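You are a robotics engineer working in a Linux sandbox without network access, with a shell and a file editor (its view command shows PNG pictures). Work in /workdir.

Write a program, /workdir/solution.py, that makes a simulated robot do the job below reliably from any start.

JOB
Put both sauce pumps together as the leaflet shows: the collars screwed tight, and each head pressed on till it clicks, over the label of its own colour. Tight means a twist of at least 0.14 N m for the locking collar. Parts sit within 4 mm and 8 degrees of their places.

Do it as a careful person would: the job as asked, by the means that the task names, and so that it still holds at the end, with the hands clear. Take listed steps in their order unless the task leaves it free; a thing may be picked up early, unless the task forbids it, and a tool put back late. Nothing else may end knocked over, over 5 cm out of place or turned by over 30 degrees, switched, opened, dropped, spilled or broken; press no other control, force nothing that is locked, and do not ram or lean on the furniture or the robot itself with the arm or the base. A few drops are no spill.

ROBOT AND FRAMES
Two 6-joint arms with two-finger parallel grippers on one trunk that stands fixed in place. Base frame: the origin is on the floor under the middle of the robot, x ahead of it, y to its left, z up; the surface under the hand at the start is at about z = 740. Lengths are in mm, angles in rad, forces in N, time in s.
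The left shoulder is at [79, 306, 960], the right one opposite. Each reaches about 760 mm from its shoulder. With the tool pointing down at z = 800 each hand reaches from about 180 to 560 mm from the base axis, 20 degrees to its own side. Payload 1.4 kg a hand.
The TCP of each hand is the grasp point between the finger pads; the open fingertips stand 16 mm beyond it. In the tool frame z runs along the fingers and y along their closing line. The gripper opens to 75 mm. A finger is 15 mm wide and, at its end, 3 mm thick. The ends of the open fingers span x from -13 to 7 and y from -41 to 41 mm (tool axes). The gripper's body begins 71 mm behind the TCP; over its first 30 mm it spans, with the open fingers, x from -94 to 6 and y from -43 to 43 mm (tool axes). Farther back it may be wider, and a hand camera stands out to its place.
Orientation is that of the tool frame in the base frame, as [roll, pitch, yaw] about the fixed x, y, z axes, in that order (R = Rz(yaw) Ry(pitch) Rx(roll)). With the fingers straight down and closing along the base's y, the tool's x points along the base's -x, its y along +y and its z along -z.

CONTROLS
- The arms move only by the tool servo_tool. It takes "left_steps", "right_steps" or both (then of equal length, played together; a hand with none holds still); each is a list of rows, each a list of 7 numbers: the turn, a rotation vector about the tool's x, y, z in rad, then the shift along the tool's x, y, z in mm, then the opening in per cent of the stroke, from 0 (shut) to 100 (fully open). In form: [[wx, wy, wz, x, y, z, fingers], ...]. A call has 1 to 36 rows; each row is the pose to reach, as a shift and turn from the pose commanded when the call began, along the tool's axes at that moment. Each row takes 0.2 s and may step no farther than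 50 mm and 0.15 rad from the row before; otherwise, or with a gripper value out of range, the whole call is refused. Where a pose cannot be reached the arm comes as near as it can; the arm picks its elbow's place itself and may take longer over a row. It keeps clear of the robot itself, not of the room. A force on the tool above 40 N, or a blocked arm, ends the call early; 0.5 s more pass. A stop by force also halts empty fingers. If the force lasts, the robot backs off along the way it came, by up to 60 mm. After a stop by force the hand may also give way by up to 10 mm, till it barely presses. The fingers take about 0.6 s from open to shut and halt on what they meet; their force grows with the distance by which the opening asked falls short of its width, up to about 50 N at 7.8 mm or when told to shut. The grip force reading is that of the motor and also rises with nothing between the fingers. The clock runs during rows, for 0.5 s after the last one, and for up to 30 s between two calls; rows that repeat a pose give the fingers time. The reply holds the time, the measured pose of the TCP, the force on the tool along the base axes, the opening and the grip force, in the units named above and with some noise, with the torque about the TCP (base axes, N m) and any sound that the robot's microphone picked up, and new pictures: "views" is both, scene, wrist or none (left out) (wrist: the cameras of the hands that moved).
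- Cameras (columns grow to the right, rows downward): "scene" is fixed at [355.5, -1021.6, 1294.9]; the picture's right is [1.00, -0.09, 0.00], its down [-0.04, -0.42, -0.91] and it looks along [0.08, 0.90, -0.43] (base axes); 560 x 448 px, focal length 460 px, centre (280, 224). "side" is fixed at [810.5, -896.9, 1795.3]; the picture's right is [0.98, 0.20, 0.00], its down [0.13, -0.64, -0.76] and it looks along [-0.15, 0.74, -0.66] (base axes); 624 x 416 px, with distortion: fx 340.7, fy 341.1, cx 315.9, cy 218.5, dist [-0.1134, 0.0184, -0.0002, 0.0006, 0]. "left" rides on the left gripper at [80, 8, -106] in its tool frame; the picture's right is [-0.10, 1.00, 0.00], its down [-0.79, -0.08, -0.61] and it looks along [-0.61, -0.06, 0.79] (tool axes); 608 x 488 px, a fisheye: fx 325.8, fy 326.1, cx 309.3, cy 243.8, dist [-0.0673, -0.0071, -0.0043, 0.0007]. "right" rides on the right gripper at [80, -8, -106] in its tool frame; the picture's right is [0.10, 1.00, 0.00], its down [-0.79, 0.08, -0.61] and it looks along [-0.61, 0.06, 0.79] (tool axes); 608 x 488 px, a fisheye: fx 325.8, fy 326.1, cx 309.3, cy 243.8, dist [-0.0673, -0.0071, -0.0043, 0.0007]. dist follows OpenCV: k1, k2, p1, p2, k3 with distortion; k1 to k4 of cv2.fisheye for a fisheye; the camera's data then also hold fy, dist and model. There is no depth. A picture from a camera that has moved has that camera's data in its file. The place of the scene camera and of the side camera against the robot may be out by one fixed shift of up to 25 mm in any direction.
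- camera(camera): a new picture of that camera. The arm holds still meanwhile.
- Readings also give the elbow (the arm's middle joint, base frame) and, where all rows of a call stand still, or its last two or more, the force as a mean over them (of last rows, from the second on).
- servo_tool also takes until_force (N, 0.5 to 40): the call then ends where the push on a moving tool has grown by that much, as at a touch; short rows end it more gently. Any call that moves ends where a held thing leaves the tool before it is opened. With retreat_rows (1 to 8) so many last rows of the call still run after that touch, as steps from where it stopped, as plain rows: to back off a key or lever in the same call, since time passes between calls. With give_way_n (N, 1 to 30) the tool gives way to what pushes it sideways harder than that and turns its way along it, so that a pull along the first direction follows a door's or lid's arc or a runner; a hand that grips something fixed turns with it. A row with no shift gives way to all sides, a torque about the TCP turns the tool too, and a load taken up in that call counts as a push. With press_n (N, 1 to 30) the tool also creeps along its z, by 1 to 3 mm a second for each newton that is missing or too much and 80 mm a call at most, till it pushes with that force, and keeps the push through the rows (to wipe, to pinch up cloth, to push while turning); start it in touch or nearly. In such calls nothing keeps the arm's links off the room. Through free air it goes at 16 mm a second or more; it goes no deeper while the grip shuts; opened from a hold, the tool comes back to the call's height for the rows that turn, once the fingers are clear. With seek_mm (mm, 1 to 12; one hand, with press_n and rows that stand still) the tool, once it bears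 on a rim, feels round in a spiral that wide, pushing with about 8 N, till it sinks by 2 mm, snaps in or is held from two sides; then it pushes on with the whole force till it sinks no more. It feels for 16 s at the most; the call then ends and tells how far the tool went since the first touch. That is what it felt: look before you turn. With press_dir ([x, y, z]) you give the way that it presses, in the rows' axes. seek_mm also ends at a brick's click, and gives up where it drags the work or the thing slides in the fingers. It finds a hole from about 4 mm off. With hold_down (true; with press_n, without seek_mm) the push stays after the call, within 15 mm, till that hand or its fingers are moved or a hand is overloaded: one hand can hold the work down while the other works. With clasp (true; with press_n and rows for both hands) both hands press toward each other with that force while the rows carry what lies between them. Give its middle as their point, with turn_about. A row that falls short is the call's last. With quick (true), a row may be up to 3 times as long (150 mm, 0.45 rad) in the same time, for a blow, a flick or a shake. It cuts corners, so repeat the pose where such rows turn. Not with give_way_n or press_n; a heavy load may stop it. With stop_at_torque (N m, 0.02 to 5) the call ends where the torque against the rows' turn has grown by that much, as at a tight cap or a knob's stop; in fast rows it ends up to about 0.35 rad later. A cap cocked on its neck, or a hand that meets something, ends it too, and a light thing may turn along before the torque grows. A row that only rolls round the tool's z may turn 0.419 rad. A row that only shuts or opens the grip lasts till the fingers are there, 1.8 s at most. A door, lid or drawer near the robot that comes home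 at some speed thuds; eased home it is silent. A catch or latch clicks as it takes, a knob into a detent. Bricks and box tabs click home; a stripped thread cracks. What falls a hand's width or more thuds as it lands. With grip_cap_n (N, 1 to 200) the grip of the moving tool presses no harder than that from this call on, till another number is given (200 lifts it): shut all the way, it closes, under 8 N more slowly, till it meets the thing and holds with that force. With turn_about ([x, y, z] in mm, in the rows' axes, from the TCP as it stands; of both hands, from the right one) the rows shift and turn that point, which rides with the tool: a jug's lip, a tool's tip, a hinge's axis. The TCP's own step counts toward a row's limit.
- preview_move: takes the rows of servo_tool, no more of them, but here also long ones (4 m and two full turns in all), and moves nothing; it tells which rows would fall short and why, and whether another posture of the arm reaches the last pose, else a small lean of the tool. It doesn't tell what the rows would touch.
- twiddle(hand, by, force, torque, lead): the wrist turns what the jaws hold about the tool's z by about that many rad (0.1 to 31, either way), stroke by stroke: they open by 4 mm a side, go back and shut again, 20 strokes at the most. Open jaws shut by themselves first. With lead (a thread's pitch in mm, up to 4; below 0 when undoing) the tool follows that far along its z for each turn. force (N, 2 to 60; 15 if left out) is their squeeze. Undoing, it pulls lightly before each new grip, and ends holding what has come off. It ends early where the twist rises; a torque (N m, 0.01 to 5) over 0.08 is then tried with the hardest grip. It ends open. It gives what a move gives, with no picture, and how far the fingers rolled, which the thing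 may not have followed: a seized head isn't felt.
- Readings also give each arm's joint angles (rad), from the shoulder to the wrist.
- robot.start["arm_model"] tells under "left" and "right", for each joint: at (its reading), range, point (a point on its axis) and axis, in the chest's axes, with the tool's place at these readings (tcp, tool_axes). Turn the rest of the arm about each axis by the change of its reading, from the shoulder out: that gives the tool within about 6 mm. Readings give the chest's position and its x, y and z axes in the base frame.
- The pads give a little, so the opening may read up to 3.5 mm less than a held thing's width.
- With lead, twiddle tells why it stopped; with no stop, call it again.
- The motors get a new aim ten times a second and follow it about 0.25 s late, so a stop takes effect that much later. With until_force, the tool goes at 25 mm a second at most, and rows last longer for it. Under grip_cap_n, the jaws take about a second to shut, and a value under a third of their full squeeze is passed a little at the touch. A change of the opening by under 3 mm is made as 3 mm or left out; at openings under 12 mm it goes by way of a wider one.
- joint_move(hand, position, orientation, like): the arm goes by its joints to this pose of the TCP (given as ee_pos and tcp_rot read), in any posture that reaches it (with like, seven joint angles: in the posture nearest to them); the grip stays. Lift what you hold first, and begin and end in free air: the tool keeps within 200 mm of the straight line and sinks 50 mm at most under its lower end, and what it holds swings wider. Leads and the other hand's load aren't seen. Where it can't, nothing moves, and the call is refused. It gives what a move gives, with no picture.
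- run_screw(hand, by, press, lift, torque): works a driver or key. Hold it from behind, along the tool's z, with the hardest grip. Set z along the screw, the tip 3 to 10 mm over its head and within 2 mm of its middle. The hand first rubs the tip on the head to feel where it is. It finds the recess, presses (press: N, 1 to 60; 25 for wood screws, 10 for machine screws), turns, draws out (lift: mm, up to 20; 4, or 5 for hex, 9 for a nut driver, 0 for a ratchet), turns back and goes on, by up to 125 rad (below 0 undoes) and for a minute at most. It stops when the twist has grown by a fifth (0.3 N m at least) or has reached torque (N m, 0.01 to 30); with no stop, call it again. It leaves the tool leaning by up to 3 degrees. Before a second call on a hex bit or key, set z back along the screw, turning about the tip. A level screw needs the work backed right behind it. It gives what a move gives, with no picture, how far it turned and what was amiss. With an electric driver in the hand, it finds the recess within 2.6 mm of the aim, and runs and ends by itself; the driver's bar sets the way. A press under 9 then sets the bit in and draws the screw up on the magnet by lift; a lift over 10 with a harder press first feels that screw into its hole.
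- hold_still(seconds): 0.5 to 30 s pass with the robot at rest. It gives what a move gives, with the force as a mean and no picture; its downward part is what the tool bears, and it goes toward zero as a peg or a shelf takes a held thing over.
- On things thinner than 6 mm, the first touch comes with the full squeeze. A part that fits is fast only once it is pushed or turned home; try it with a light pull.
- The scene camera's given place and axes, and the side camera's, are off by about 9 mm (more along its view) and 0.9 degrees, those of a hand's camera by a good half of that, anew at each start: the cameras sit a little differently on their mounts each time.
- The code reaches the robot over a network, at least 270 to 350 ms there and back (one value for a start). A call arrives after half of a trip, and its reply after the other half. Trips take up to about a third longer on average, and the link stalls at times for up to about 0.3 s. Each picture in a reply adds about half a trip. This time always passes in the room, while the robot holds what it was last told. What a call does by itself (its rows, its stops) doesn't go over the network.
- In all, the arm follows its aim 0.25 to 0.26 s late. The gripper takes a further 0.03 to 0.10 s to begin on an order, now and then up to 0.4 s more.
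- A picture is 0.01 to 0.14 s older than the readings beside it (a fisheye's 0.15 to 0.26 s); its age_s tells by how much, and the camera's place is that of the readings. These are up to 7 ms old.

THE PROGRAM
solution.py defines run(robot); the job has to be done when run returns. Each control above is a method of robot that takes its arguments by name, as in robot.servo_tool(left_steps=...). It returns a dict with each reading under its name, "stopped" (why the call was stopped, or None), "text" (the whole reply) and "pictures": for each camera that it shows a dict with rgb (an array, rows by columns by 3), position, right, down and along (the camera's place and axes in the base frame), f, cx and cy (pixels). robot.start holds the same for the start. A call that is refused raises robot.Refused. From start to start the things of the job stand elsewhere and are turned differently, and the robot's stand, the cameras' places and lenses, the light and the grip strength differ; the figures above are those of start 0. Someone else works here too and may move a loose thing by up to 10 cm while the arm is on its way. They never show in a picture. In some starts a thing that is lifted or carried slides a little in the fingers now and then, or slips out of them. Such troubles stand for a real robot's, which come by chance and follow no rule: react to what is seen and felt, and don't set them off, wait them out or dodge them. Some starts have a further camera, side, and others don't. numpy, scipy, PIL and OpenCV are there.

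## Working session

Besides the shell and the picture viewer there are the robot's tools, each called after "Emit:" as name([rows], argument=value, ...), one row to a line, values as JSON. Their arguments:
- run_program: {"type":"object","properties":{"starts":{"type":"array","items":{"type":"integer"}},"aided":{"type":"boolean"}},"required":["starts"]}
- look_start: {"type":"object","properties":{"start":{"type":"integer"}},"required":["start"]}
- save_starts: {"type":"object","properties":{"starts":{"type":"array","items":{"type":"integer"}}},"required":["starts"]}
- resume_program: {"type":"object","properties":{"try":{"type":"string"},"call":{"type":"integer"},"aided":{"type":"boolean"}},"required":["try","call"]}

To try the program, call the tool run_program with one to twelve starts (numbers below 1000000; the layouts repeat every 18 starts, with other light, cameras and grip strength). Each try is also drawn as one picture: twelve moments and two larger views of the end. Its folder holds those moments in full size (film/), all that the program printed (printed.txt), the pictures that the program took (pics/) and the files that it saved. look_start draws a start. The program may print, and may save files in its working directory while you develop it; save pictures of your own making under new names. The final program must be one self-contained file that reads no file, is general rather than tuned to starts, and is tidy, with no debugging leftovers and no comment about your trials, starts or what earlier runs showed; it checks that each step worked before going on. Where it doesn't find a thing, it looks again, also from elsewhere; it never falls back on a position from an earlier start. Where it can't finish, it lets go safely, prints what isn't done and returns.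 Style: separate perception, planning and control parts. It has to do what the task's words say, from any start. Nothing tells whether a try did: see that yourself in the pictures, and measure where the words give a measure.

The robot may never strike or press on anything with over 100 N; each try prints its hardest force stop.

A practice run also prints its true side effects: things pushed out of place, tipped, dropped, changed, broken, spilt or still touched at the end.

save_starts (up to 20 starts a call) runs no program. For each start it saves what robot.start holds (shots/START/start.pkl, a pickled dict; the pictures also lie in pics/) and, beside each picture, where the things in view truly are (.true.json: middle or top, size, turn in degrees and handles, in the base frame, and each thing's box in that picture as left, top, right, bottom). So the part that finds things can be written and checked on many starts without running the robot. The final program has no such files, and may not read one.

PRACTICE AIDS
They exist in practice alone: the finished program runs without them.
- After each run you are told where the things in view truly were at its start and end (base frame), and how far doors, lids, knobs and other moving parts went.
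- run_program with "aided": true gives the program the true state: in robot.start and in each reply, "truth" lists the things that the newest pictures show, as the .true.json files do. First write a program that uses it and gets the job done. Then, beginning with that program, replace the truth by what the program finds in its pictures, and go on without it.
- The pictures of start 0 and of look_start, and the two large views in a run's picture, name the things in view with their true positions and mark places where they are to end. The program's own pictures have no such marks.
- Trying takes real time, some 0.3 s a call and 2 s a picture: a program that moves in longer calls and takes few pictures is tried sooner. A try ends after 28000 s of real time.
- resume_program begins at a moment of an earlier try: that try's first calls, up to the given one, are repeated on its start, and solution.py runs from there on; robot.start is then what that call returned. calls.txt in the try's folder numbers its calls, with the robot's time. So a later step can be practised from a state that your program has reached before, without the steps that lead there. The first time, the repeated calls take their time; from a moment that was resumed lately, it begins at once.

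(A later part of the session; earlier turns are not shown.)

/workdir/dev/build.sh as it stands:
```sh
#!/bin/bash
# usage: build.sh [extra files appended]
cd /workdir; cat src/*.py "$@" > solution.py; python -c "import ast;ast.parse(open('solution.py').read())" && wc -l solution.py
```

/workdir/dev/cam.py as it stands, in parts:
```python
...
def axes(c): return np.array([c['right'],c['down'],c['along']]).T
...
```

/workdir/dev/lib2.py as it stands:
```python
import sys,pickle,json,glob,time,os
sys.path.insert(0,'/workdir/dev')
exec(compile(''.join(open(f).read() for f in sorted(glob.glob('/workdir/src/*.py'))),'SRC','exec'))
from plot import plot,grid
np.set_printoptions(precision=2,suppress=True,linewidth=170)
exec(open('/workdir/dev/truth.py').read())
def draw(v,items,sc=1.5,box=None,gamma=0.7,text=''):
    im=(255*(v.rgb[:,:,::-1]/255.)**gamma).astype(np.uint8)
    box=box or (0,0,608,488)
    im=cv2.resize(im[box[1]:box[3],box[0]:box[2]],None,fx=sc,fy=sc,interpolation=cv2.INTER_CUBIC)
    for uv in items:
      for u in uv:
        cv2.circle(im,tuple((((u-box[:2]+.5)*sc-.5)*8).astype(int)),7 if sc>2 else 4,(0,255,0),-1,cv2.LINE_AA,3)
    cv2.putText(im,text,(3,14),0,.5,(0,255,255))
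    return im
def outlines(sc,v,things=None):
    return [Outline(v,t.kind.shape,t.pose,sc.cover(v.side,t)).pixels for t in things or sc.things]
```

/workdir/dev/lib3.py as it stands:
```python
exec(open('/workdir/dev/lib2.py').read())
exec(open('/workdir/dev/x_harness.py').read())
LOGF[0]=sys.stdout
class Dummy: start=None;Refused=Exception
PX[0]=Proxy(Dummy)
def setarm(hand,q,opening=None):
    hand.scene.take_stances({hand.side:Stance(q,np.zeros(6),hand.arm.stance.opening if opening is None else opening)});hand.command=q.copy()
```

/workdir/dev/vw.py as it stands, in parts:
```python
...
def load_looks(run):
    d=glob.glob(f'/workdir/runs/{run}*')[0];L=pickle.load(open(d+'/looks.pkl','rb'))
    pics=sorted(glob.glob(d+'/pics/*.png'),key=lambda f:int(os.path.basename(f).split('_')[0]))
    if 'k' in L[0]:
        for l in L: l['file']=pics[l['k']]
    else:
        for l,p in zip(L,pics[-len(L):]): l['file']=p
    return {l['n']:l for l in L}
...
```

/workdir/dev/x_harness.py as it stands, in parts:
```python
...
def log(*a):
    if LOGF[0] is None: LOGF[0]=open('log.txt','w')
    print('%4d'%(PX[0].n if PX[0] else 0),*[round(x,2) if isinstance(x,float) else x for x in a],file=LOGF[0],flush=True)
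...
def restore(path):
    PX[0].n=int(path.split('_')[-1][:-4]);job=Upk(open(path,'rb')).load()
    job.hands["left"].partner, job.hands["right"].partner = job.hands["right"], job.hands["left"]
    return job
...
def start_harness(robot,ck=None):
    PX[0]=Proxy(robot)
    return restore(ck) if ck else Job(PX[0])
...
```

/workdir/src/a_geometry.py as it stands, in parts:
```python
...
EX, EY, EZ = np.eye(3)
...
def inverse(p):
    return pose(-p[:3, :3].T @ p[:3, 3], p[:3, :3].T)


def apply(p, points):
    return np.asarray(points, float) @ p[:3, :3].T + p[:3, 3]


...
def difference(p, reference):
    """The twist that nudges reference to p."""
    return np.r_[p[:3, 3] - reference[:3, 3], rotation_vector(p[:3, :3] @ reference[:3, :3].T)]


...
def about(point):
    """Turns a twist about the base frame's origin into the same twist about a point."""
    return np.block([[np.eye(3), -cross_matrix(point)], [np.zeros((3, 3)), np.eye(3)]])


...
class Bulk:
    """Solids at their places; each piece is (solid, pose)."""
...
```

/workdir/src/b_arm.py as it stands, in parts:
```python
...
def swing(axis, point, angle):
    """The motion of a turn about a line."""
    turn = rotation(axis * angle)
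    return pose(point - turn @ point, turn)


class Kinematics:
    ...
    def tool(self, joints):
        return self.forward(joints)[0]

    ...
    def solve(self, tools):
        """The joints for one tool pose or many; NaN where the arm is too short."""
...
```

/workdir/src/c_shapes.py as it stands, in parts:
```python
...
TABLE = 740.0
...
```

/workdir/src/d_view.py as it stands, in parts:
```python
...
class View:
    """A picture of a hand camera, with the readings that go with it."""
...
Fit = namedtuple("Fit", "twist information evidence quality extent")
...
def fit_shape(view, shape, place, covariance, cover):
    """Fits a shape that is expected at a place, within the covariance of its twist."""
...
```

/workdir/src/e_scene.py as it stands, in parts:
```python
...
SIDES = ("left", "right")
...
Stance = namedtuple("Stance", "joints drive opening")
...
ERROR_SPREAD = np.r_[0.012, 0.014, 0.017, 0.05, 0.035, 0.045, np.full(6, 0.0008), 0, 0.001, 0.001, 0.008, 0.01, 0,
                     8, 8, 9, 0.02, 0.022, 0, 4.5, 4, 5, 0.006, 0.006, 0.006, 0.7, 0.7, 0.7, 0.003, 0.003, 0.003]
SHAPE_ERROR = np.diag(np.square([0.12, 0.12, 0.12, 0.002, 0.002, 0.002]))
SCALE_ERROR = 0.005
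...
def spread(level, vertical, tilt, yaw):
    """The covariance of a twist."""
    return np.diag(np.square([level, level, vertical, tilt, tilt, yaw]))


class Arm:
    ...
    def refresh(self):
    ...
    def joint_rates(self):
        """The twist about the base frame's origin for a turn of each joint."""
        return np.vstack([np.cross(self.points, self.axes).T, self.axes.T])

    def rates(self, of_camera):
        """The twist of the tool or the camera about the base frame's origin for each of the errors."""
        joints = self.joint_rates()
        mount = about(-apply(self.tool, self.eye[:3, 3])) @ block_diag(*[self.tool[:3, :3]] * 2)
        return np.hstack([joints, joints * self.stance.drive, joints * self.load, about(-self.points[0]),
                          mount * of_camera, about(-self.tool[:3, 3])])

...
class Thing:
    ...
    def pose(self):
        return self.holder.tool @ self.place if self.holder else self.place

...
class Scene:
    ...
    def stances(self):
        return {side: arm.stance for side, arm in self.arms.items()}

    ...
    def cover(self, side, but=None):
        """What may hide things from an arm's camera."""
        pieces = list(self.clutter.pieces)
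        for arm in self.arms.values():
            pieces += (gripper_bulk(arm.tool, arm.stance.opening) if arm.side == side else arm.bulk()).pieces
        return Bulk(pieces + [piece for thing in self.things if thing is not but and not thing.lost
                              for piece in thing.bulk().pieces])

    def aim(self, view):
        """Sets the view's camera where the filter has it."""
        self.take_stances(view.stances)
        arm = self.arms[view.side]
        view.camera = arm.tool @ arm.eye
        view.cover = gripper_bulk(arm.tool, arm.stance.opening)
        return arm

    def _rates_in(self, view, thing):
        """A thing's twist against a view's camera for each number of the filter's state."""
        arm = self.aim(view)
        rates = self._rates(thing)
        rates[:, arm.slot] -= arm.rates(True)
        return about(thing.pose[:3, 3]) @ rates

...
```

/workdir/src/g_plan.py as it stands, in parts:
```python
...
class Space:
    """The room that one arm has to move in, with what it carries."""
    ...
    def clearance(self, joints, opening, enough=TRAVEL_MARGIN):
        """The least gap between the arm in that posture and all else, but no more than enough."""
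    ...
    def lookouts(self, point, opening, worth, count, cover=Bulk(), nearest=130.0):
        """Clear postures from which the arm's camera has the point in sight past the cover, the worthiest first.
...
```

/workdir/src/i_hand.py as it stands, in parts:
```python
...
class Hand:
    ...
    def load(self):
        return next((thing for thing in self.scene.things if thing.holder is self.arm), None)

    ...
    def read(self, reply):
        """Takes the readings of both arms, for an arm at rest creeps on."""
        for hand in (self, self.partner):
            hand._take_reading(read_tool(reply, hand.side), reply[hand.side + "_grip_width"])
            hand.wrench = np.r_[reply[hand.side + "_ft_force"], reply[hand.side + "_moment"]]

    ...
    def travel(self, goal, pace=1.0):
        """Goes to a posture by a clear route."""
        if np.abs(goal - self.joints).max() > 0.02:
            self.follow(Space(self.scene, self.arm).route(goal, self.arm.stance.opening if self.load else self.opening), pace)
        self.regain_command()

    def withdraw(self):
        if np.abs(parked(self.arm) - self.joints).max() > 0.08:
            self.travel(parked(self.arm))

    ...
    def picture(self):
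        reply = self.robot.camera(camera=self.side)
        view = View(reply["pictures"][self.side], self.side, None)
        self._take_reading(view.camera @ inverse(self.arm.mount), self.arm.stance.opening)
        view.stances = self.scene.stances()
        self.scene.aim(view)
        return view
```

```bash
cd /workdir && grep -v "^ *[0-9]* *File\|~~~\|^    " runs/020_start0/log.txt | cut -c1-200 | head -90
```

```text
  95 PICK lid left at [350. 399. 744.] pitch -0 cost 0.7 h 7
  98   look l *lid:0.80/137
 100   look l *lid:0.81/199
 103   look l *lid:0.84/209
 104  gripped 57.5 24.0 place [-0.5  0.  21.8] F [-1.1  0.7  4.1] M [-0.14  0.    0.02]
 106   look l *lid:0.83/186
 109    SHIFTED jar
 109   look r stand:0.50/223 jar:0.20/112 *jar:0.77/65 *lid:0.57/79
 110   look l stand:0.31/72 *jar:0.25/38 *lid:0.64/186
 110  measured off [-6.8  0.4 13.2] rot [ 0.7  0.6 -0.7] sd [1.07 1.51 0.91] supp z 746.1 tilt 0.9 | lid [309 -11 875] y162 t1 jar [312 -11 798] y162 t0
 111  aimed off [ 0.7 -0.5  5.2] rot [-0.6 -0.5  0.1] at mouth [-0.03  0.75]
 112   look r jar:0.30/111 *jar:0.78/59 *lid:0.53/70
 113   look l *jar:0.45/25 *lid:0.61/188
 113  measured off [-1.6  1.3  3.9] rot [-0.4 -0.3  0.2] sd [0.32 0.32 0.42] supp z 748.3 tilt 0.9 | lid [316 -14 867] y163 t1 jar [312 -11 798] y162 t0
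 117  aimed off [ 0.8 -1.5  5.1] rot [-0.8 -0.2  0. ] at mouth [ 0.12 -0.3 ]
 118  dipped 13.09 off [-0.1  0.2 -1.6] rot [-0.1  0.3  0. ] at mouth [ 0.15 -0.24] F [-0.6  0.5  2.7] M [ 0.02 -0.04 -0.01]
 119   look r jar:0.36/111 *jar:0.79/56 *lid:0.54/55
 120   look l *jar:0.01/6 *lid:0.59/188
 120  measured off [ 0.  -0.3 -1.3] rot [ 0.3  0.4 -0.1] sd [0.55 0.62 0.43] supp z 748.2 tilt 0.7 | lid [318 -16 862] y163 t0 jar [312 -11 798] y162 t0
 122  aimed off [-0.4  0.5  5.2] rot [-0.7  0.   0.1] at mouth [-1.07  1.7 ]
 123   look r jar:0.38/112 *jar:0.75/59 *lid:0.54/71
 124    SHIFTED jar
 124   look l *jar:0.61/41 *lid:0.61/187
 124  measured off [ 6.8 -5.2  9.7] rot [-0.6  0.2  0.8] sd [0.48 0.48 1.45] supp z 744.5 tilt 0.6 | lid [317 -17 869] y163 t1 jar [312 -11 798] y162 t0
 128  aimed off [ 1.1 -0.8  4.4] rot [-0.7 -0.6 -0.1] at mouth [0.45 0.25]
 129  dipped 12.35 off [ 0.2 -0.2  1.9] rot [-0.3 -0.2 -0.1] at mouth [-0.12  0.32] F [-1.2  2.1  4.2] M [-0.18  0.15  0.  ]
 130   look r jar:0.39/112 *jar:0.83/50 *lid:0.57/54
 131    SHIFTED jar
 131   look l *jar:0.85/14 *lid:0.57/188
 131  measured off [ 0.4  0.1 -0.2] rot [-0.6 -0.1 -0.1] sd [0.62 0.93 2.54] supp z 746.8 tilt 1.1 | lid [311 -13 861] y162 t1 jar [312 -11 798] y162 t0
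 133  aimed off [ 0.3 -2.1  5.4] rot [-0.7 -0.2 -0. ] at mouth [-0.42 -0.77]
 134   look r jar:0.40/112 *jar:0.68/58 *lid:0.55/69
 135   look l *jar:0.39/34 *lid:0.62/186
 135  measured off [-0.8 -3.8  3.6] rot [-0.7 -0.1 -0.8] sd [0.33 0.29 0.46] supp z 748.6 tilt 1.4 | lid [311 -17 867] y162 t1 jar [312 -11 798] y162 t0
 140  aimed off [ 2.4 -0.1  4.4] rot [-0.8 -0.5  0.1] at mouth [1.84 0.96]
 141  dipped 12.4 off [ 0.4  1.  -2.4] rot [ 0.2 -0.1 -0. ] at mouth [0.71 0.37] F [-2.1  3.   1.8] M [-0.11  0.12 -0.02]
 142   look r jar:0.47/113 *jar:0.75/53 *lid:0.53/54
 143   look l *jar:0.51/18 *lid:0.61/187
 143  measured off [-0.5 -0.9 -1.7] rot [-0.3  0.5 -0.5] sd [0.36 0.34 0.4 ] supp z 748.5 tilt 1.4 | lid [312 -14 861] y162 t1 jar [312 -11 798] y162 t0
 145  aimed off [ 0.1 -2.   4.2] rot [-0.5 -0.5  0.1] at mouth [-0.44 -1.04]
 146   look r *jar:0.76/58 *lid:0.56/69
 147   look l *jar:0.36/35 *lid:0.63/185
 147  measured off [-0.7 -3.1  4.9] rot [-0.5 -0.4  0.1] sd [0.27 0.26 0.35] supp z 748.4 tilt 1.3 | lid [312 -16 867] y163 t1 jar [312 -11 798] y162 t0
 152  aimed off [ 1.3 -2.4  5.6] rot [-1.  -0.4 -0.1] at mouth [ 0.51 -1.07]
 153  dipped 13.59 off [ 0.4 -0.3 -1.6] rot [-0.   0.2  0.1] at mouth [ 0.67 -0.73] F [-1.6  2.4  3.4] M [-0.13  0.1   0.  ]
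 154   look r *jar:0.69/44 *lid:0.55/54
 155   look l *jar:0.62/20 *lid:0.62/186
 155  measured off [ 1.3 -1.9 -0.9] rot [ 0.2  0.2 -0.1] sd [0.34 0.32 0.36] supp z 748.4 tilt 1.4 | lid [313 -15 861] y163 t0 jar [312 -11 798] y162 t0
 157  aimed off [-0.5 -0.1  3.2] rot [-0.4 -0.4  0.2] at mouth [-0.91  0.71]
 158   look r *jar:0.75/58 *lid:0.57/69
 159   look l *jar:0.46/33 *lid:0.63/186
 159  measured off [-0.9 -1.7  3.7] rot [-0.5 -0.3  0.2] sd [0.28 0.27 0.34] supp z 748.3 tilt 1.3 | lid [311 -15 866] y163 t1 jar [312 -11 798] y162 t0
 164  aimed off [ 2.3 -0.   6.2] rot [-0.8 -0.6 -0.1] at mouth [1.48 1.42]
 165  dipped 14.22 off [ 1.3  1.7 -1.5] rot [0.2 0.  0. ] at mouth [1.53 1.31] F [-1.1  0.9  3.8] M [-0.07 -0.03 -0.01]
 166   look r *jar:0.72/46 *lid:0.54/54
 167   look l *jar:0.75/14 *lid:0.64/186
 167  measured off [ 1.1  0.  -1.1] rot [ 0.1  0.1 -0.3] sd [0.35 0.33 0.34] supp z 748.3 tilt 1.3 | lid [313 -13 861] y163 t0 jar [312 -12 798] y162 t0
 168 Traceback (most recent call last):
<run_path>.Snag: the lid does not go in

 168 CHECKPOINT fail t 338.9
```

```bash
cd /workdir && export OMP_NUM_THREADS=1 OPENBLAS_NUM_THREADS=1 && python dev/vw.py 020 109,166 170 2.2 01 2
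```

```text
(no output)
```

View /workdir/v/a.jpg

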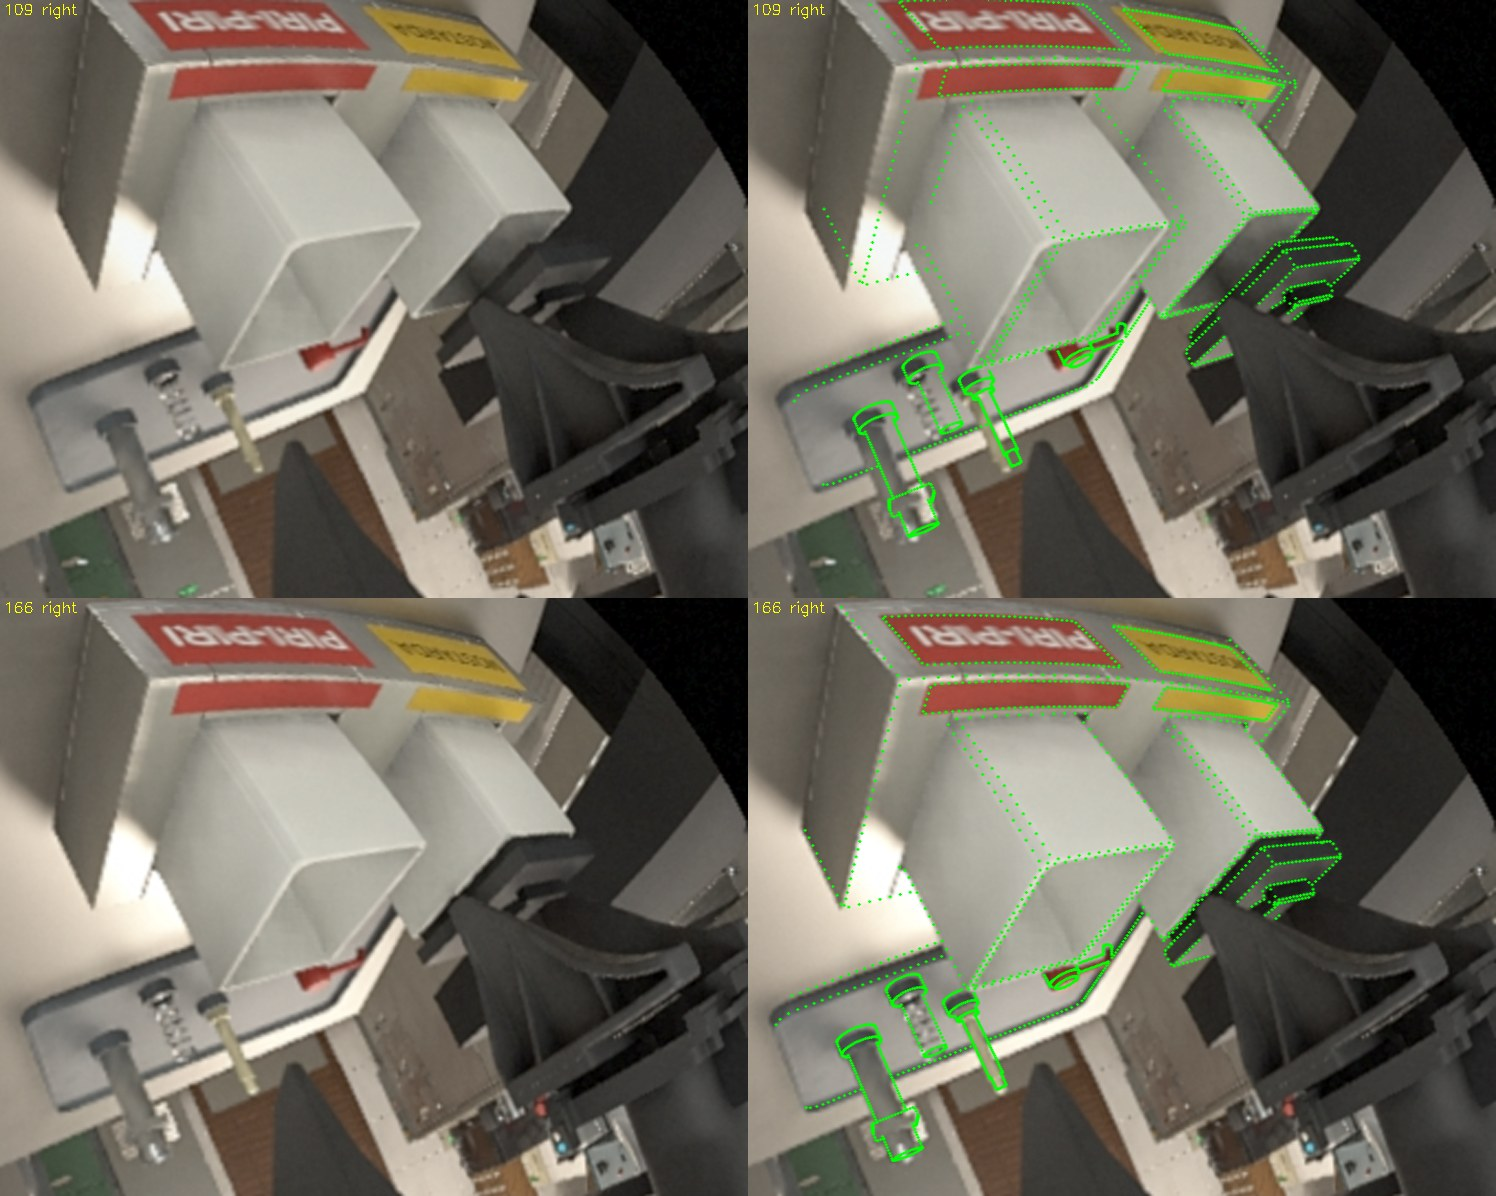

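```bash
cd /workdir && export OMP_NUM_THREADS=1 OPENBLAS_NUM_THREADS=1 && cat > dev/t31.py <<'EOF'
exec(open('/workdir/dev/lib3.py').read())
exec(open('/workdir/dev/vw.py').read().split("if __name__")[0].split("\n",2)[2])
job=restore('/workdir/runs/013_start0/ck_95.pkl');sc=job.scene
L=load_looks('020');l=L[109]
j=json.load(open(l['file'][:-4]+'.json'));print(j)
j['rgb']=cv2.imread(l['file'])[:,:,::-1]
v=View(j,'right',None);h=job.hands['right']
q=h.kinematics.solve(v.camera@inverse(h.arm.mount));print(q)
setarm(h,q,75);v.stances=sc.stances();sc.aim(v);st=job.eyes.stand
R=sc._rates_in(v,st);C=R@sc.covariance@R.T;print('pred sd',np.sqrt(np.diag(C))*[1,1,1,1e3,1e3,1e3])
for k in (1,4,16,64):
    f=fit_shape(v,st.kind.shape,st.pose,C*k+SHAPE_ERROR,sc.cover('right',st));print(k,f.quality,f.twist*[1,1,1,1e3,1e3,1e3],np.sqrt(f.twist@np.linalg.solve(C,f.twist)))
for k in (1,2):
    f=fit_shape(v,st.kind.shape,st.pose,C+spread(4,4,.015,.015)*k*k,sc.cover('right',st));print(k,f.quality,f.twist*[1,1,1,1e3,1e3,1e3],np.sqrt(f.twist@np.linalg.solve(C,f.twist)))
for a in sc.arms.values():
    print(a.side);print((a.errors*np.r_[[1e3]*18,[1,1,1,1e3,1e3,1e3]*3]).reshape(6,6));print((np.sqrt(np.diag(sc.covariance)[a.slot])*np.r_[[1e3]*18,[1,1,1,1e3,1e3,1e3]*3]).reshape(6,6))
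EOF
python dev/t31.py
```

```text
{'position': [485.5, -275.1, 940.9], 'right': [-0.9319, 0.2015, 0.3017], 'down': [0.3353, 0.1611, 0.9282], 'along': [0.1384, 0.9662, -0.2176], 'f': 325.8, 'cx': 309.3, 'cy': 243.8, 'fy': 326.1, 'dist': [-0.0673, -0.0071, -0.0043, 0.0007], 'model': 'fisheye', 'age_s': 0.202}
[ 0.15  0.93  0.81  1.39  0.83 -1.  ]
pred sd [1.14 1.22 1.1  3.83 3.63 3.32]
1 0.5806233942908726 [  5.91   1.37  -3.27  -4.99 -12.35 -12.31] 6.155821071090992
4 0.7961647681730063 [ 10.6   -2.4   -1.31  -7.85  -7.52 -10.23] 11.336177962736464
16 0.7899825880498228 [10.71 -2.76 -1.14 -9.24 -6.13 -9.3 ] 11.887632666911141
64 0.7888953331012797 [10.72 -2.83 -1.11 -9.62 -5.96 -9.15] 11.980281050219885
1 0.792410863585019 [10.68 -2.79 -1.12 -9.38 -5.59 -8.9 ] 11.988050302565723
2 0.7870167471099231 [10.72 -2.8  -1.15 -9.74 -6.01 -9.22] 11.958859048101086
left
[[ -0.14  11.15   7.33 -34.   -50.61  23.07]
 [ -3.44  -1.28  -0.87  -1.52  -3.07  -0.15]
 [  0.     0.6    0.31  10.45  19.17   0.  ]
 [ -5.24   2.85   4.34   1.79 -20.9    0.  ]
 [ -2.09  -0.32   6.95  -4.45   4.5    4.63]
 [ -0.     0.01  -0.     0.16   0.19  -0.09]]
[[1.73 4.01 4.62 4.44 1.81 2.75]
 [0.37 0.24 0.27 0.31 0.33 0.34]
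 [0.   0.3  0.48 1.93 4.67 0.  ]
 [0.8  0.78 1.18 1.13 1.88 0.  ]
 [0.16 0.32 0.35 1.26 1.33 2.27]
 [0.7  0.7  0.7  3.   3.   3.  ]]
right
[[-15.75  -8.77   7.7   72.57  -9.34 -15.34]
 [ -4.22  -2.52  -0.7   -2.31  -2.59  -0.72]
 [  0.     0.86   0.3    9.34  24.86   0.  ]
 [ 11.32  -4.63  -3.67   7.51 -11.3    0.  ]
 [ -4.08  -4.44   3.28  -2.21   4.43  -2.94]
 [ -0.05  -0.09  -0.01   0.31   0.43   0.23]]
[[1.81 4.08 4.81 4.54 1.99 2.86]
 [0.38 0.25 0.25 0.32 0.31 0.33]
 [0.   0.31 0.48 2.22 4.73 0.  ]
 [0.79 0.79 1.18 1.26 2.11 0.  ]
 [0.18 0.34 0.35 1.44 1.52 2.28]
 [0.7  0.7  0.7  2.99 2.99 2.99]]
```

```bash
cd /workdir && export OMP_NUM_THREADS=1 OPENBLAS_NUM_THREADS=1 && cat > dev/x_a.py <<'EOF'
def run(robot):
    job=start_harness(robot,'/workdir/runs/013_start0/ck_95.pkl');sc=job.scene;st=job.eyes.stand;D=[]
    rng=np.random.default_rng(5)
    try:
        for hand in job.hands.values():
            hand.partner.withdraw();hand.opening=75
            point=apply(st.pose,(0,0,70))
            Q=Space(sc,hand.arm,floor=TABLE+40).lookouts(point,75,lambda o:rng.uniform(0,1,len(o)),60,Bulk(),170)
            log(len(Q),'lookouts')
            while Q:
                q=Q.pop(int(np.argmin([np.abs(q-hand.joints).max() for q in Q])))
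                try: hand.travel(q)
                except NoRoute: continue
                v=hand.picture();R=sc._rates_in(v,st);C=R@sc.covariance@R.T
                f=fit_shape(v,st.kind.shape,st.pose,C+spread(6,6,.02,.02),sc.cover(hand.side,st))
                log(hand.side[0],hand.joints,'%.2f/%d'%(f.quality,f.extent),f.twist*[1,1,1,1e3,1e3,1e3])
                D.append(dict(side=hand.side,stance=tuple(hand.arm.stance),camera=v.camera,stand=st.pose,fit=tuple(f),wrench=hand.wrench))
    except Exception:
        log(traceback.format_exc())
    pickle.dump(D,open('cal.pkl','wb'))
EOF
dev/build.sh dev/x_harness.py dev/x_a.py
```

```text
2149 solution.py
```

Emit:
resume_program(try="013_start0", call=95)

```text
start 0: the program ran to its end; ended at 672 s after 243 calls; force stops 0; side effects: none; picture: runs/021_start0/film.png
truly, at the start (base frame, mm): sauce pump stand middle [361.0, -27.0, 765.0], turned -18.0 degrees; sauce jar middle [498.0, 384.0, 796.0], turned -98.0 degrees; jar lid middle [350.0, 403.0, 754.0], turned -98.0 degrees; pump barrel middle [502.0, 300.0, 799.0], turned -98.0 degrees; pump spring middle [453.0, 233.0, 774.0], turned -98.0 degrees; pump piston middle [408.0, 313.0, 788.0], turned -98.0 degrees; sauce jar middle [506.0, -378.0, 796.0], turned 88.0 degrees; jar lid middle [336.0, -351.0, 754.0], turned 16.0 degrees; pump barrel middle [299.0, -495.0, 795.0], turned 175.0 degrees; pump spring middle [463.0, -240.0, 774.0], turned -90.0 degrees; pump piston middle [408.0, -313.0, 788.0], turned -90.0 degrees; locking collar middle [364.0, 250.0, 752.0], turned -8.0 degrees; yellow pump head middle [384.0, -502.0, 754.0], turned 60.0 degrees; locking collar middle [373.0, -245.0, 752.0], turned 0.0 degrees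; red pump head middle [295.0, 310.0, 758.0], turned -98.0 degrees; left sauce pump tray middle [405.0, 326.0, 749.0], turned -98.0 degrees
truly, at the end (base frame, mm): sauce pump stand middle [361.0, -27.0, 765.0], turned -18.0 degrees; sauce jar middle [312.0, -11.0, 798.0], turned 162.0 degrees; jar lid middle [350.0, 403.0, 754.0], turned -98.0 degrees; pump barrel middle [502.0, 300.0, 799.0], turned -98.0 degrees; pump spring middle [453.0, 233.0, 774.0], turned -98.0 degrees; pump piston middle [408.0, 313.0, 788.0], turned -98.0 degrees; sauce jar middle [411.0, -44.0, 798.0], turned 162.0 degrees; jar lid middle [336.0, -351.0, 754.0], turned 16.0 degrees; pump barrel middle [299.0, -495.0, 795.0], turned 175.0 degrees; pump spring middle [463.0, -240.0, 774.0], turned -90.0 degrees; pump piston middle [408.0, -313.0, 788.0], turned -90.0 degrees; locking collar middle [364.0, 250.0, 752.0], turned -8.0 degrees; yellow pump head middle [384.0, -502.0, 754.0], turned 60.0 degrees; locking collar middle [373.0, -245.0, 752.0], turned 0.0 degrees; right sauce pump tray middle [403.0, -325.0, 749.0], turned -90.0 degrees; left sauce pump tray middle [405.0, 326.0, 749.0], turned -98.0 degrees
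```

```bash
cd /workdir && cut -c1-140 runs/021_start0/log.txt | awk 'NR%2==0' | head -70
```

```text
  98 l [ 0.36  0.64  1.36  1.37  1.   -0.66] 0.79/96 [-0.73 -0.74 -1.79  3.95 -1.75 -1.64]
 102 l [-0.03  0.72  1.48  1.41  0.67  0.19] 0.80/74 [ -2.9   -4.06  -0.95 -11.47  10.89  -6.07]
 106 l [0.21 0.77 1.5  1.13 0.65 0.97] 0.76/98 [-4.19 -0.49 -0.03  2.72 16.35 -3.99]
 110 l [0.31 0.41 1.77 0.81 0.95 1.15] 0.66/95 [-1.77 -0.82  1.68 12.02 -4.1   2.73]
 114 l [0.66 0.1  1.92 0.96 1.44 1.79] 0.66/141 [-0.91 -0.98  0.92  2.29 -0.71  1.14]
 118 l [ 0.62 -0.26  2.29  0.73  1.07  1.13] 0.56/81 [-1.51 -0.25 -0.85 -0.56 -9.04 -1.9 ]
 122 l [0.47 0.14 2.26 0.16 0.94 1.32] 0.67/98 [-3.65 -0.76  0.37 15.91  9.55 -6.29]
 126 l [ 0.66 -0.17  2.61  0.14  1.54  1.39] 0.62/108 [-1.22 -1.01 -0.5   0.1   3.77 -2.44]
 130 l [ 0.72 -0.25  2.68 -0.08  1.34  1.9 ] 0.61/137 [-2.33 -0.77 -0.68 11.32  1.42 -2.68]
 134 l [1.03 0.38 1.83 0.31 2.19 1.62] 0.86/239 [-2.49 -0.44  0.69 -9.23  9.84 -4.1 ]
 138 l [0.46 0.6  1.14 1.34 1.08 0.82] 0.67/101 [-0.33  1.93  0.73 16.9   2.16  3.73]
 142 l [0.69 0.28 1.89 0.6  1.53 0.18] 0.73/114 [ 0.2  -0.5  -0.76  4.18  0.37  0.92]
 146 l [ 1.07 -0.14  2.18  0.38  1.89 -0.58] 0.77/92 [ 1.99 -2.03 -1.59  8.8  -4.97 -0.38]
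 150 l [ 0.87 -0.08  2.41  0.02  1.62 -1.2 ] 0.84/123 [ 0.11 -1.51  0.95 -0.01  2.16  0.92]
 154 l [ 0.9  -0.13  2.16  0.47  2.08 -1.6 ] 0.66/49 [ 0.45 -2.69 -0.16 -4.87 13.36 -6.24]
 158 l [ 1.07 -0.34  2.6   0.05  2.22 -1.54] 0.59/58 [ 2.48 -2.03 -2.06  5.11 -0.28 -6.18]
 162 l [ 0.77  0.16  2.89 -0.91  1.64 -1.48] 0.82/83 [-0.28 -2.38  2.18 -2.18  0.37  0.24]
 166 l [ 0.34 -0.2   2.8  -0.18  1.12 -1.52] 0.63/60 [ -0.21  -4.5    1.34 -11.11  -1.15  12.31]
 170 l [ 0.38  0.2   2.25  0.22  0.74 -0.6 ] 0.81/98 [-0.01 -0.28  1.09  4.98  2.48 -2.21]
 174 l [ 0.25 -0.13  2.35  0.76  0.93  0.  ] 0.75/61 [-0.07 -3.   -1.71  3.29  0.75 -2.33]
 178 l [-0.   -0.1   2.52  0.21  0.78  0.38] 0.86/66 [-0.26 -1.42 -2.06  2.28  3.04 -1.08]
 182 l [ 0.29  0.64  2.04 -0.08  0.74  1.53] 0.77/117 [-4.07 -1.16  2.96  3.44  9.49 -7.38]
 187 l [ 0.17 -0.84  2.76  0.39  1.05  0.66] 0.72/43 [  1.47  -2.46  -2.34 -11.75  -0.8    3.1 ]
 191 l [0.08 0.13 2.05 1.34 0.74 1.22] 0.64/82 [-2.84 -3.29  2.05 -8.11  2.04 -3.66]
 196 l [ 0.93  0.38  1.32  1.19  1.91 -0.59] 0.61/71 [  2.92  -1.31  -0.8   23.87 -21.13   3.49]
 200 l [ 0.94  0.23  1.69  0.65  1.79 -1.36] 0.58/63 [  0.84  -0.79   0.39  18.87 -14.03  -3.95]
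 204 l [ 0.96  0.76  0.95  1.23  1.68 -1.43] 0.61/122 [  2.24  -2.43   0.43   5.24 -30.39   0.84]
 208 l [ 0.58  0.73  0.94  1.33  0.96 -1.83] 0.78/91 [ 0.77 -2.12  0.62 13.13 -9.63 -0.96]
 212 l [ 0.2   0.47  1.7   1.07  0.99 -1.24] 0.83/67 [ 0.63 -3.58  0.22 -9.24 -7.82  5.18]
 216 l [ 0.51  0.24  1.98  0.48  0.76 -1.63] 0.83/83 [  0.91  -1.08   3.75   9.29 -12.13   2.77]
 219 60 lookouts
 223 r [ 0.52  0.3   1.7   1.18  1.22 -0.28] 0.80/235 [-0.57 -0.07  0.08 -3.93 -3.93 -0.57]
 227 r [ 0.32  0.5   1.28  1.19  1.37 -0.34] 0.84/235 [  0.4   -0.47  -0.55 -12.1   -8.1   -2.45]
 231 r [ 1.24  0.34  1.71  0.77  2.28 -0.47] 0.80/174 [-1.77  3.59 -0.63 12.56 -3.88 -0.89]
 235 r [ 0.92 -0.04  2.05  0.53  1.74 -1.14] 0.85/262 [-0.07  0.42 -0.46 -6.91 -9.45 -4.21]
 239 r [ 0.95 -0.1   1.87  0.94  1.95 -1.21] 0.76/170 [ 1.26  2.86 -0.62 -2.61  2.42 -3.69]
 243 r [ 0.83  0.35  1.27  1.38  1.61 -1.31] 0.70/168 [  0.79   3.    -0.34 -25.95 -16.79  -0.44]
 247 r [ 0.32  0.4   1.67  0.91  0.9  -1.44] 0.85/249 [  1.03  -0.55   0.16 -11.35 -10.95  -3.6 ]
 251 r [ 0.21  0.52  1.84  1.03  0.88 -1.04] 0.85/209 [ -0.35   0.29   0.04  -2.85 -11.07  -3.68]
 255 r [ 0.11  0.16  2.29  0.72  0.67 -0.3 ] 0.84/156 [  0.87  -0.73  -1.44  -9.78 -10.09  -9.36]
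 259 r [0.45 0.15 2.19 0.09 0.84 0.25] 0.93/237 [-1.   -0.19  0.5  -4.35 -2.04 -1.71]
 263 r [0.31 0.25 2.33 0.22 0.69 0.82] 0.90/216 [-0.5  -0.44 -0.65 -3.99 -1.55 -0.26]
 267 r [-0.08 -0.69  2.81  0.31  0.67  0.56] 0.89/191 [ 0.56  1.05 -0.84  0.02 -5.11 -6.18]
 271 r [ 0.74 -0.64  2.69  0.03  1.41  0.8 ] 0.83/238 [-0.92 -2.37 -1.7  -7.88  6.3   0.11]
 275 r [1.06 0.14 1.88 0.81 1.88 1.43] 0.77/124 [-0.18  1.39 -0.26 16.53  2.27 -3.4 ]
 279 r [1.11 0.41 1.3  1.06 1.87 1.35] 0.64/88 [-0.69 -0.39 -0.07  7.   -2.71 -0.19]
 283 r [1.05 0.71 1.26 1.09 1.87 0.46] 0.68/124 [ 0.46  1.17 -0.32 14.12  0.65 -3.7 ]
 287 r [1.12 0.6  1.21 1.2  1.74 0.07] 0.81/187 [ 1.2   1.28 -1.12 11.01 -3.37 -1.88]
 291 r [1.29 0.39 1.4  1.34 2.51 0.18] 0.71/206 [-3.27 -1.04 -2.43 -2.94 22.83 -7.94]
 295 r [ 1.08  0.    2.3   0.48  2.25 -0.35] 0.86/210 [-0.42  0.49  1.15  0.29 -4.9  -2.05]
 299 r [ 1.21 -0.31  2.22  0.47  2.2  -1.08] 0.81/210 [-0.96  1.17 -0.16 -6.9  -2.23  3.55]
 303 r [ 0.42  0.19  2.08  0.23  1.43 -0.63] 0.85/274 [-1.1  -0.4   1.02 -3.97 -4.46 -5.11]
 307 r [ 0.68 -0.28  2.81 -0.34  1.25 -0.54] 0.83/376 [-1.66  0.58  1.78  2.25 -6.49 -0.28]
 311 r [ 1.26 -0.96  2.84  0.22  2.14 -1.74] 0.76/165 [  5.44  -2.71  -2.85 -16.66 -11.22  -5.59]
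 315 r [ 0.43 -0.45  2.41  0.69  1.13 -1.52] 0.85/247 [  1.19   0.44   0.07  -4.12 -13.84  -5.25]
 319 r [ 0.55 -0.22  2.3   0.35  1.03 -1.65] 0.82/203 [  1.29  -1.51   1.06 -20.15 -19.45 -10.63]
 323 r [ 0.32  0.53  1.4   1.31  1.06 -1.87] 0.83/210 [ 0.08  1.23  0.3  -6.02 -7.05 -1.87]
 328 r [ 0.37 -0.06  1.94  1.05  1.45  0.64] 0.83/243 [ 0.4  -1.09 -1.02 -3.75  0.32 -4.27]
 332 r [0.15 0.55 1.78 1.11 0.71 1.85] 0.67/122 [ -1.34  -0.62  -0.89   3.03 -11.19  -4.01]
 336 r [-0.27 -0.94  2.88  0.48  0.77  1.47] 0.80/203 [ 4.57 -3.42 -0.41 -0.87 -0.48 -5.75]
```

```bash
cd /workdir && export OMP_NUM_THREADS=1 OPENBLAS_NUM_THREADS=1 && cat > dev/t31.py <<'EOF'
exec(open('/workdir/dev/lib3.py').read())
exec(open('/workdir/dev/vw.py').read().split("if __name__")[0].split("\n",2)[2])
L=load_looks('020')
for n in (109,112,119,166):
    job=restore('/workdir/runs/013_start0/ck_95.pkl');sc=job.scene;l=L[n]
    j=json.load(open(l['file'][:-4]+'.json'));print(j['position'],j['along'],j['age_s'])
    j['rgb']=cv2.imread(l['file'])[:,:,::-1]
    v=View(j,'right',None);h=job.hands['right']
    q=h.kinematics.solve(v.camera@inverse(h.arm.mount))
    setarm(h,q,75);v.stances=sc.stances();sc.aim(v);st=job.eyes.stand
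    R=sc._rates_in(v,st);C=R@sc.covariance@R.T
    f=fit_shape(v,st.kind.shape,st.pose,C+spread(6,6,.02,.02),sc.cover('right',st));print(n,q,f.quality,f.twist*[1,1,1,1e3,1e3,1e3])
EOF
python dev/t31.py; sed -n 104,113p runs/020_start0/calls.txt
```

```text
[485.5, -275.1, 940.9] [0.1384, 0.9662, -0.2176] 0.202
109 [ 0.15  0.93  0.81  1.39  0.83 -1.  ] 0.7905095519875793 [10.7  -2.83 -1.11 -9.53 -5.68 -8.95]
[485.7, -274.8, 940.8] [0.1377, 0.9664, -0.2171] 0.223
112 [ 0.15  0.93  0.81  1.39  0.83 -1.  ] 0.7849995782819541 [10.75 -2.87 -1.1  -8.58 -6.21 -9.22]
[486.1, -273.9, 940.5] [0.1355, 0.967, -0.2157] 0.22
119 [ 0.15  0.94  0.81  1.39  0.83 -1.  ] 0.7908128301265072 [10.7  -3.09 -1.08 -9.52 -6.15 -9.18]
[488.0, -271.9, 938.0] [0.1296, 0.9693, -0.2091] 0.218
166 [ 0.16  0.95  0.79  1.39  0.83 -1.  ] 0.7926116659309965 [ 11.6   -3.67  -0.51  -8.07  -6.55 -11.52]
104 210.6 s servo_tool
105 212.6 s servo_tool
106 212.9 s camera
107 220.9 s servo_tool
108 226.9 s servo_tool
109 227.2 s camera
110 228.0 s camera
111 231.2 s servo_tool
112 231.5 s camera
113 232.1 s camera
```

```bash
cd /workdir && export OMP_NUM_THREADS=1 OPENBLAS_NUM_THREADS=1 && cat > dev/t32.py <<'EOF'
exec(open('/workdir/dev/lib3.py').read())
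D=pickle.load(open('/workdir/runs/021_start0/cal.pkl','rb'))
job=restore('/workdir/runs/013_start0/ck_95.pkl');sc=job.scene
def feats(arm,st):
    q,drive,_=arm.stance;A=about(st[:3,3]);J=A@arm.joint_rates();R=A@arm.rates(True)
    F={'base':(R[:,:30],ERROR_SPREAD[:30]+1e-9)}
    F['scale']=(J*(q-np.array([0,.3,1.6,1,1.57,0])),np.full(6,.01))
    F['sin']=(np.hstack([J*np.sin(q),J*np.cos(q)]),np.full(12,.01))
    F['sin2']=(np.hstack([J*np.sin(2*q),J*np.cos(2*q)]),np.full(12,.005))
    F['sin4']=(np.hstack([J*np.sin(4*q),J*np.cos(4*q)]),np.full(12,.003))
    F['sag']=(J*arm.load,np.array([1e-9,.005,.005,.02,.02,1e-9]))
    F['sgn']=(J*np.tanh(arm.load/.1),np.array([1e-9,.005,.005,.005,.005,1e-9]))
    # link frames
    Ms=[];m=np.eye(4);k=arm.kinematics
    for ax,p,a in zip(k.axes,k.points,q-k.zero): m=m@swing(ax,p,a);Ms.append(m[:3,:3])
    F['len']=(np.hstack([np.vstack([M,np.zeros((3,3))]) for M in Ms[:5]]),np.full(15,2.))
    F['tilt']=(np.hstack([A@np.vstack([np.cross(p,M.T).T,M]) for M,p in zip(Ms[:5],arm.points[1:])]),np.full(15,.006))
    cam=arm.tool@arm.eye;F['roll']=((J[:,5]*(np.cross(cam[:3,3]-arm.points[5],-EZ)@arm.axes[5])/124)[:,None],np.array([.01]))
    return F
for side in SIDES:
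    arm=sc.arms[side];rows=[]
    for d in D:
        f=Fit(*d['fit'])
        if d['side']!=side or f.quality<.5: continue
        arm.stance=Stance(*d['stance']);arm.refresh()
        cam=d['camera'];sight=d['stand'][:3,3]-cam[:3,3]
        C=np.linalg.inv(f.information+np.eye(6)*1e-6);y=C@f.evidence
        dep=np.r_[SCALE_ERROR*sight,0,0,0];C=C+SHAPE_ERROR+np.outer(dep,dep)
        Rr=about(d['stand'][:3,3])@arm.rates(True)[:,30:]
        rows.append((feats(arm,d['stand']),y,C,Rr,arm.stance.joints))
    def ev(names,rest,show=False):
        X=np.vstack([np.hstack([r[0][n][0]*r[0][n][1] for n in names]) for r in rows]);y=np.concatenate([r[1] for r in rows])
        N=block_diag(*[r[2]+r[3]@np.diag(np.repeat(rest,3)**2)@r[3].T for r in rows]);K=X@X.T+N
        a=np.linalg.solve(K,y)
        if show:
            w=X.T@a;i=0
            for n in names:
                m=len(rows[0][0][n][1]);print('   ',n,(w[i:i+m]).round(1));i+=m
        return -.5*(y@a+np.linalg.slogdet(K)[1]),y@a/len(y)
    print(side,len(rows))
    for names in (['base'],*[['base',n] for n in list(rows[0][0])[1:]],list(rows[0][0])):
        print(names,['%.0f/%.2f'%ev(names,r) for r in ((.2,.001),(.4,.002),(.7,.003),(1.5,.006))])
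    ev(list(rows[0][0]),(.3,.001),True)
EOF
python dev/t32.py
```

```text
left 59
['base'] ['580/2.07', '631/1.40', '624/1.08', '566/0.64']
['base', 'scale'] ['570/2.05', '622/1.39', '615/1.07', '560/0.64']
['base', 'sin'] ['580/1.94', '622/1.34', '613/1.04', '557/0.63']
['base', 'sin2'] ['580/1.92', '622/1.34', '613/1.04', '558/0.62']
['base', 'sin4'] ['568/1.98', '615/1.36', '610/1.05', '556/0.63']
['base', 'sag'] ['575/2.07', '627/1.40', '619/1.08', '562/0.64']
['base', 'sgn'] ['602/1.92', '638/1.34', '626/1.05', '566/0.63']
['base', 'len'] ['584/1.98', '631/1.35', '621/1.04', '563/0.63']
['base', 'tilt'] ['568/2.05', '621/1.39', '616/1.06', '561/0.63']
['base', 'roll'] ['578/2.06', '630/1.40', '623/1.07', '565/0.64']
['base', 'scale', 'sin', 'sin2', 'sin4', 'sag', 'sgn', 'len', 'tilt', 'roll'] ['560/1.66', '592/1.19', '584/0.94', '532/0.57']
    base [-0.   0.2  0.2 -0.1 -0.2  0.1 -0.1 -0.1 -0.   0.  -2.3  2.1  0.   0.   0.   0.1  0.3 -0.  -0.1 -0.3  0.2 -0.5 -0.6  0.  -0.2  0.3  0.6 -0.3  0.5 -0.1]
    scale [ 0.2 -0.1 -0.2 -0.1 -0.1 -0.2]
    sin [ 0.3 -0.1  0.1 -0.1  0.2  0.2 -0.  -0.1 -0.  -0.3 -0.1 -0.5]
    sin2 [ 0.3 -0.3 -0.5 -0.  -0.4 -0.  -0.1 -0.1  0.3 -0.2 -0.4  0.5]
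    sin4 [ 0.  -0.  -0.1  0.1  0.5 -0.2  0.2 -0.1  0.2  0.2 -0.2  0. ]
    sag [ 0.   0.2  0.1  0.2  0.6 -0. ]
    sgn [ 0.   0.   0.  -0.4  0.4 -0. ]
    len [-0.2  0.2  0.  -0.1  0.2 -0.7  0.1  0.2 -0.2  0.4  0.2  0.5  0.4  0.4 -0.2]
    tilt [ 0.3  0.1  0.  -0.1  0.1  0.   0.1 -0.1  0.1  0.2  0.   0.5  0.2  0.9 -0.2]
    roll [0.1]
right 59
['base'] ['162/4.76', '555/2.11', '636/1.26', '607/0.58']
['base', 'scale'] ['244/4.22', '573/1.95', '639/1.18', '604/0.55']
['base', 'sin'] ['363/3.48', '608/1.70', '650/1.07', '604/0.53']
['base', 'sin2'] ['324/3.69', '595/1.76', '645/1.10', '603/0.53']
['base', 'sin4'] ['238/4.16', '567/1.91', '632/1.17', '598/0.56']
['base', 'sag'] ['159/4.75', '552/2.11', '632/1.25', '603/0.58']
['base', 'sgn'] ['199/4.51', '562/2.04', '635/1.23', '605/0.58']
['base', 'len'] ['215/4.38', '562/2.01', '633/1.21', '602/0.57']
['base', 'tilt'] ['371/3.48', '607/1.74', '650/1.11', '605/0.55']
['base', 'roll'] ['175/4.67', '560/2.07', '639/1.23', '608/0.57']
['base', 'scale', 'sin', 'sin2', 'sin4', 'sag', 'sgn', 'len', 'tilt', 'roll'] ['507/2.25', '618/1.30', '630/0.89', '577/0.47']
    base [-0.9  0.7  0.2 -0.3 -0.   0.  -0.6 -1.4 -0.3 -1.6 -2.2  1.3  0.  -0.1  0.1  0.1  1.  -0.  -0.   0.4  0.7 -0.3 -0.1 -0.  -0.5 -0.   0.   0.4  0.8 -0. ]
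    scale [ 1.   0.7 -0.5  0.   1.3 -0. ]
    sin [ 0.2  1.   0.2 -0.1 -0.1  0.2 -0.5 -0.2 -0.1 -0.7 -0.8  0.2]
    sin2 [-0.   1.3 -1.  -0.2  0.3 -0.1  1.6 -0.7  0.7 -0.7  0.1 -0.2]
    sin4 [-0.1  0.2  0.1  0.2 -0.2  0.1 -0.6  0.3  0.5  0.4  0.5 -0.1]
    sag [ 0.  -0.7  0.7  0.3  2.1 -0. ]
    sgn [ 0.   0.6  0.1 -0.1 -0.2 -0. ]
    len [-0.7  0.1  0.1  0.7  0.1 -0.9 -0.3  0.1  0.  -0.2  0.1 -0.4 -0.2 -0.9  0.5]
    tilt [ 0.9  0.3 -0.5 -0.2 -0.3  1.   0.1 -0.3 -0.3 -0.1 -0.3  0.3 -0.1 -0.   0.6]
    roll [-0.1]
```

```bash
cd /workdir && export OMP_NUM_THREADS=1 OPENBLAS_NUM_THREADS=1 && cat >> dev/t31.py <<'EOF'
print('camera correction',difference(l['camera'],v.camera)*[1,1,1,1e3,1e3,1e3])
sp=[p for n,p,*_ in l['things'] if n=='stand'][0];print('stand',difference(sp,st.pose)*[1,1,1,1e3,1e3,1e3],st.pose[:3,3])
J=about(st.pose[:3,3])@h.arm.joint_rates();print('as joints',np.linalg.solve(J,-f.twist)*1e3, 'load',h.arm.load)
print(Space(sc,h.arm).clearance(q,75,100), h.arm.points)
D=pickle.load(open('/workdir/runs/021_start0/cal.pkl','rb'))
for d in D:
    if d['side']=='right' and d['stance'][0][1]>.55: 
        h.arm.stance=Stance(*d['stance']);h.arm.refresh();J=about(st.pose[:3,3])@h.arm.joint_rates();f=Fit(*d['fit']);print(d['stance'][0],f.twist*[1,1,1,1e3,1e3,1e3],np.linalg.solve(J,-f.twist)*1e3,d['wrench'][:3])
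EOF
python dev/t31.py | tail -22
```

```text
109 [ 0.15  0.93  0.81  1.39  0.83 -1.  ] 0.7905095519875793 [10.7  -2.83 -1.11 -9.53 -5.68 -8.95]
[485.7, -274.8, 940.8] [0.1377, 0.9664, -0.2171] 0.223
112 [ 0.15  0.93  0.81  1.39  0.83 -1.  ] 0.7849995782819541 [10.75 -2.87 -1.1  -8.58 -6.21 -9.22]
[486.1, -273.9, 940.5] [0.1355, 0.967, -0.2157] 0.22
119 [ 0.15  0.94  0.81  1.39  0.83 -1.  ] 0.7908128301265072 [10.7  -3.09 -1.08 -9.52 -6.15 -9.18]
[488.0, -271.9, 938.0] [0.1296, 0.9693, -0.2091] 0.218
166 [ 0.16  0.95  0.79  1.39  0.83 -1.  ] 0.7926116659309965 [ 11.6   -3.67  -0.51  -8.07  -6.55 -11.52]
camera correction [-5.05  1.48 -0.11  5.58 10.5  13.2 ]
stand [ 0.02  0.02 -0.01 -0.09 -0.06 -0.38] [356.92 -34.21 739.92]
as joints [  8.84 -43.99  90.91 -38.52  -8.83  -4.38] load [ 0.   11.37  4.95  0.01  0.36 -0.  ]
60.660717339603565 [[  71.52 -304.53  915.53]
 [  90.88 -302.04  956.67]
 [ 301.78 -273.13 1112.89]
 [ 550.85 -238.01 1131.14]
 [ 546.22 -238.23 1057.31]
 [ 546.22 -238.23 1057.31]]
[ 0.41  0.73  1.09  1.39  1.23 -1.05] [  1.1   -0.02   0.4  -13.21  -9.97  -4.37] [-10.94   8.62  -2.75   4.29 -13.81 -18.26] [-3.8 -1.7 -0.5]
[1.24 0.91 0.97 1.29 1.95 0.77] [-1.02  0.2  -0.93 10.7   3.41 -4.08] [  3.1   15.46 -22.6   15.85   6.89  -0.44] [-0.9 -1.5 -0.9]
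[1.05 0.71 1.26 1.09 1.87 0.46] [ 0.46  1.17 -0.32 14.12  0.65 -3.7 ] [  5.42  13.42 -17.62  16.51   7.65   1.69] [0.3 1.1 0.8]
[1.12 0.6  1.21 1.2  1.74 0.07] [ 1.2   1.28 -1.12 11.01 -3.37 -1.88] [  3.03  13.76 -23.02  20.76   1.89   0.97] [-0.9 -3.8 -1.6]
[1.3  0.57 1.67 1.17 2.42 0.16] [-3.07 -0.22 -0.58 -4.63 11.32 -5.99] [ -0.57  -8.58  17.56 -19.78  11.18  -4.19] [ 0.7  1.8 -0.3]
[ 1.18  0.83  1.28  1.26  2.36 -1.9 ] [-4.83  0.71 -3.27  9.3   1.1   2.11] [ -8.54  14.   -32.78  22.25   6.4   -6.76] [-0.5  0.1  1. ]
```

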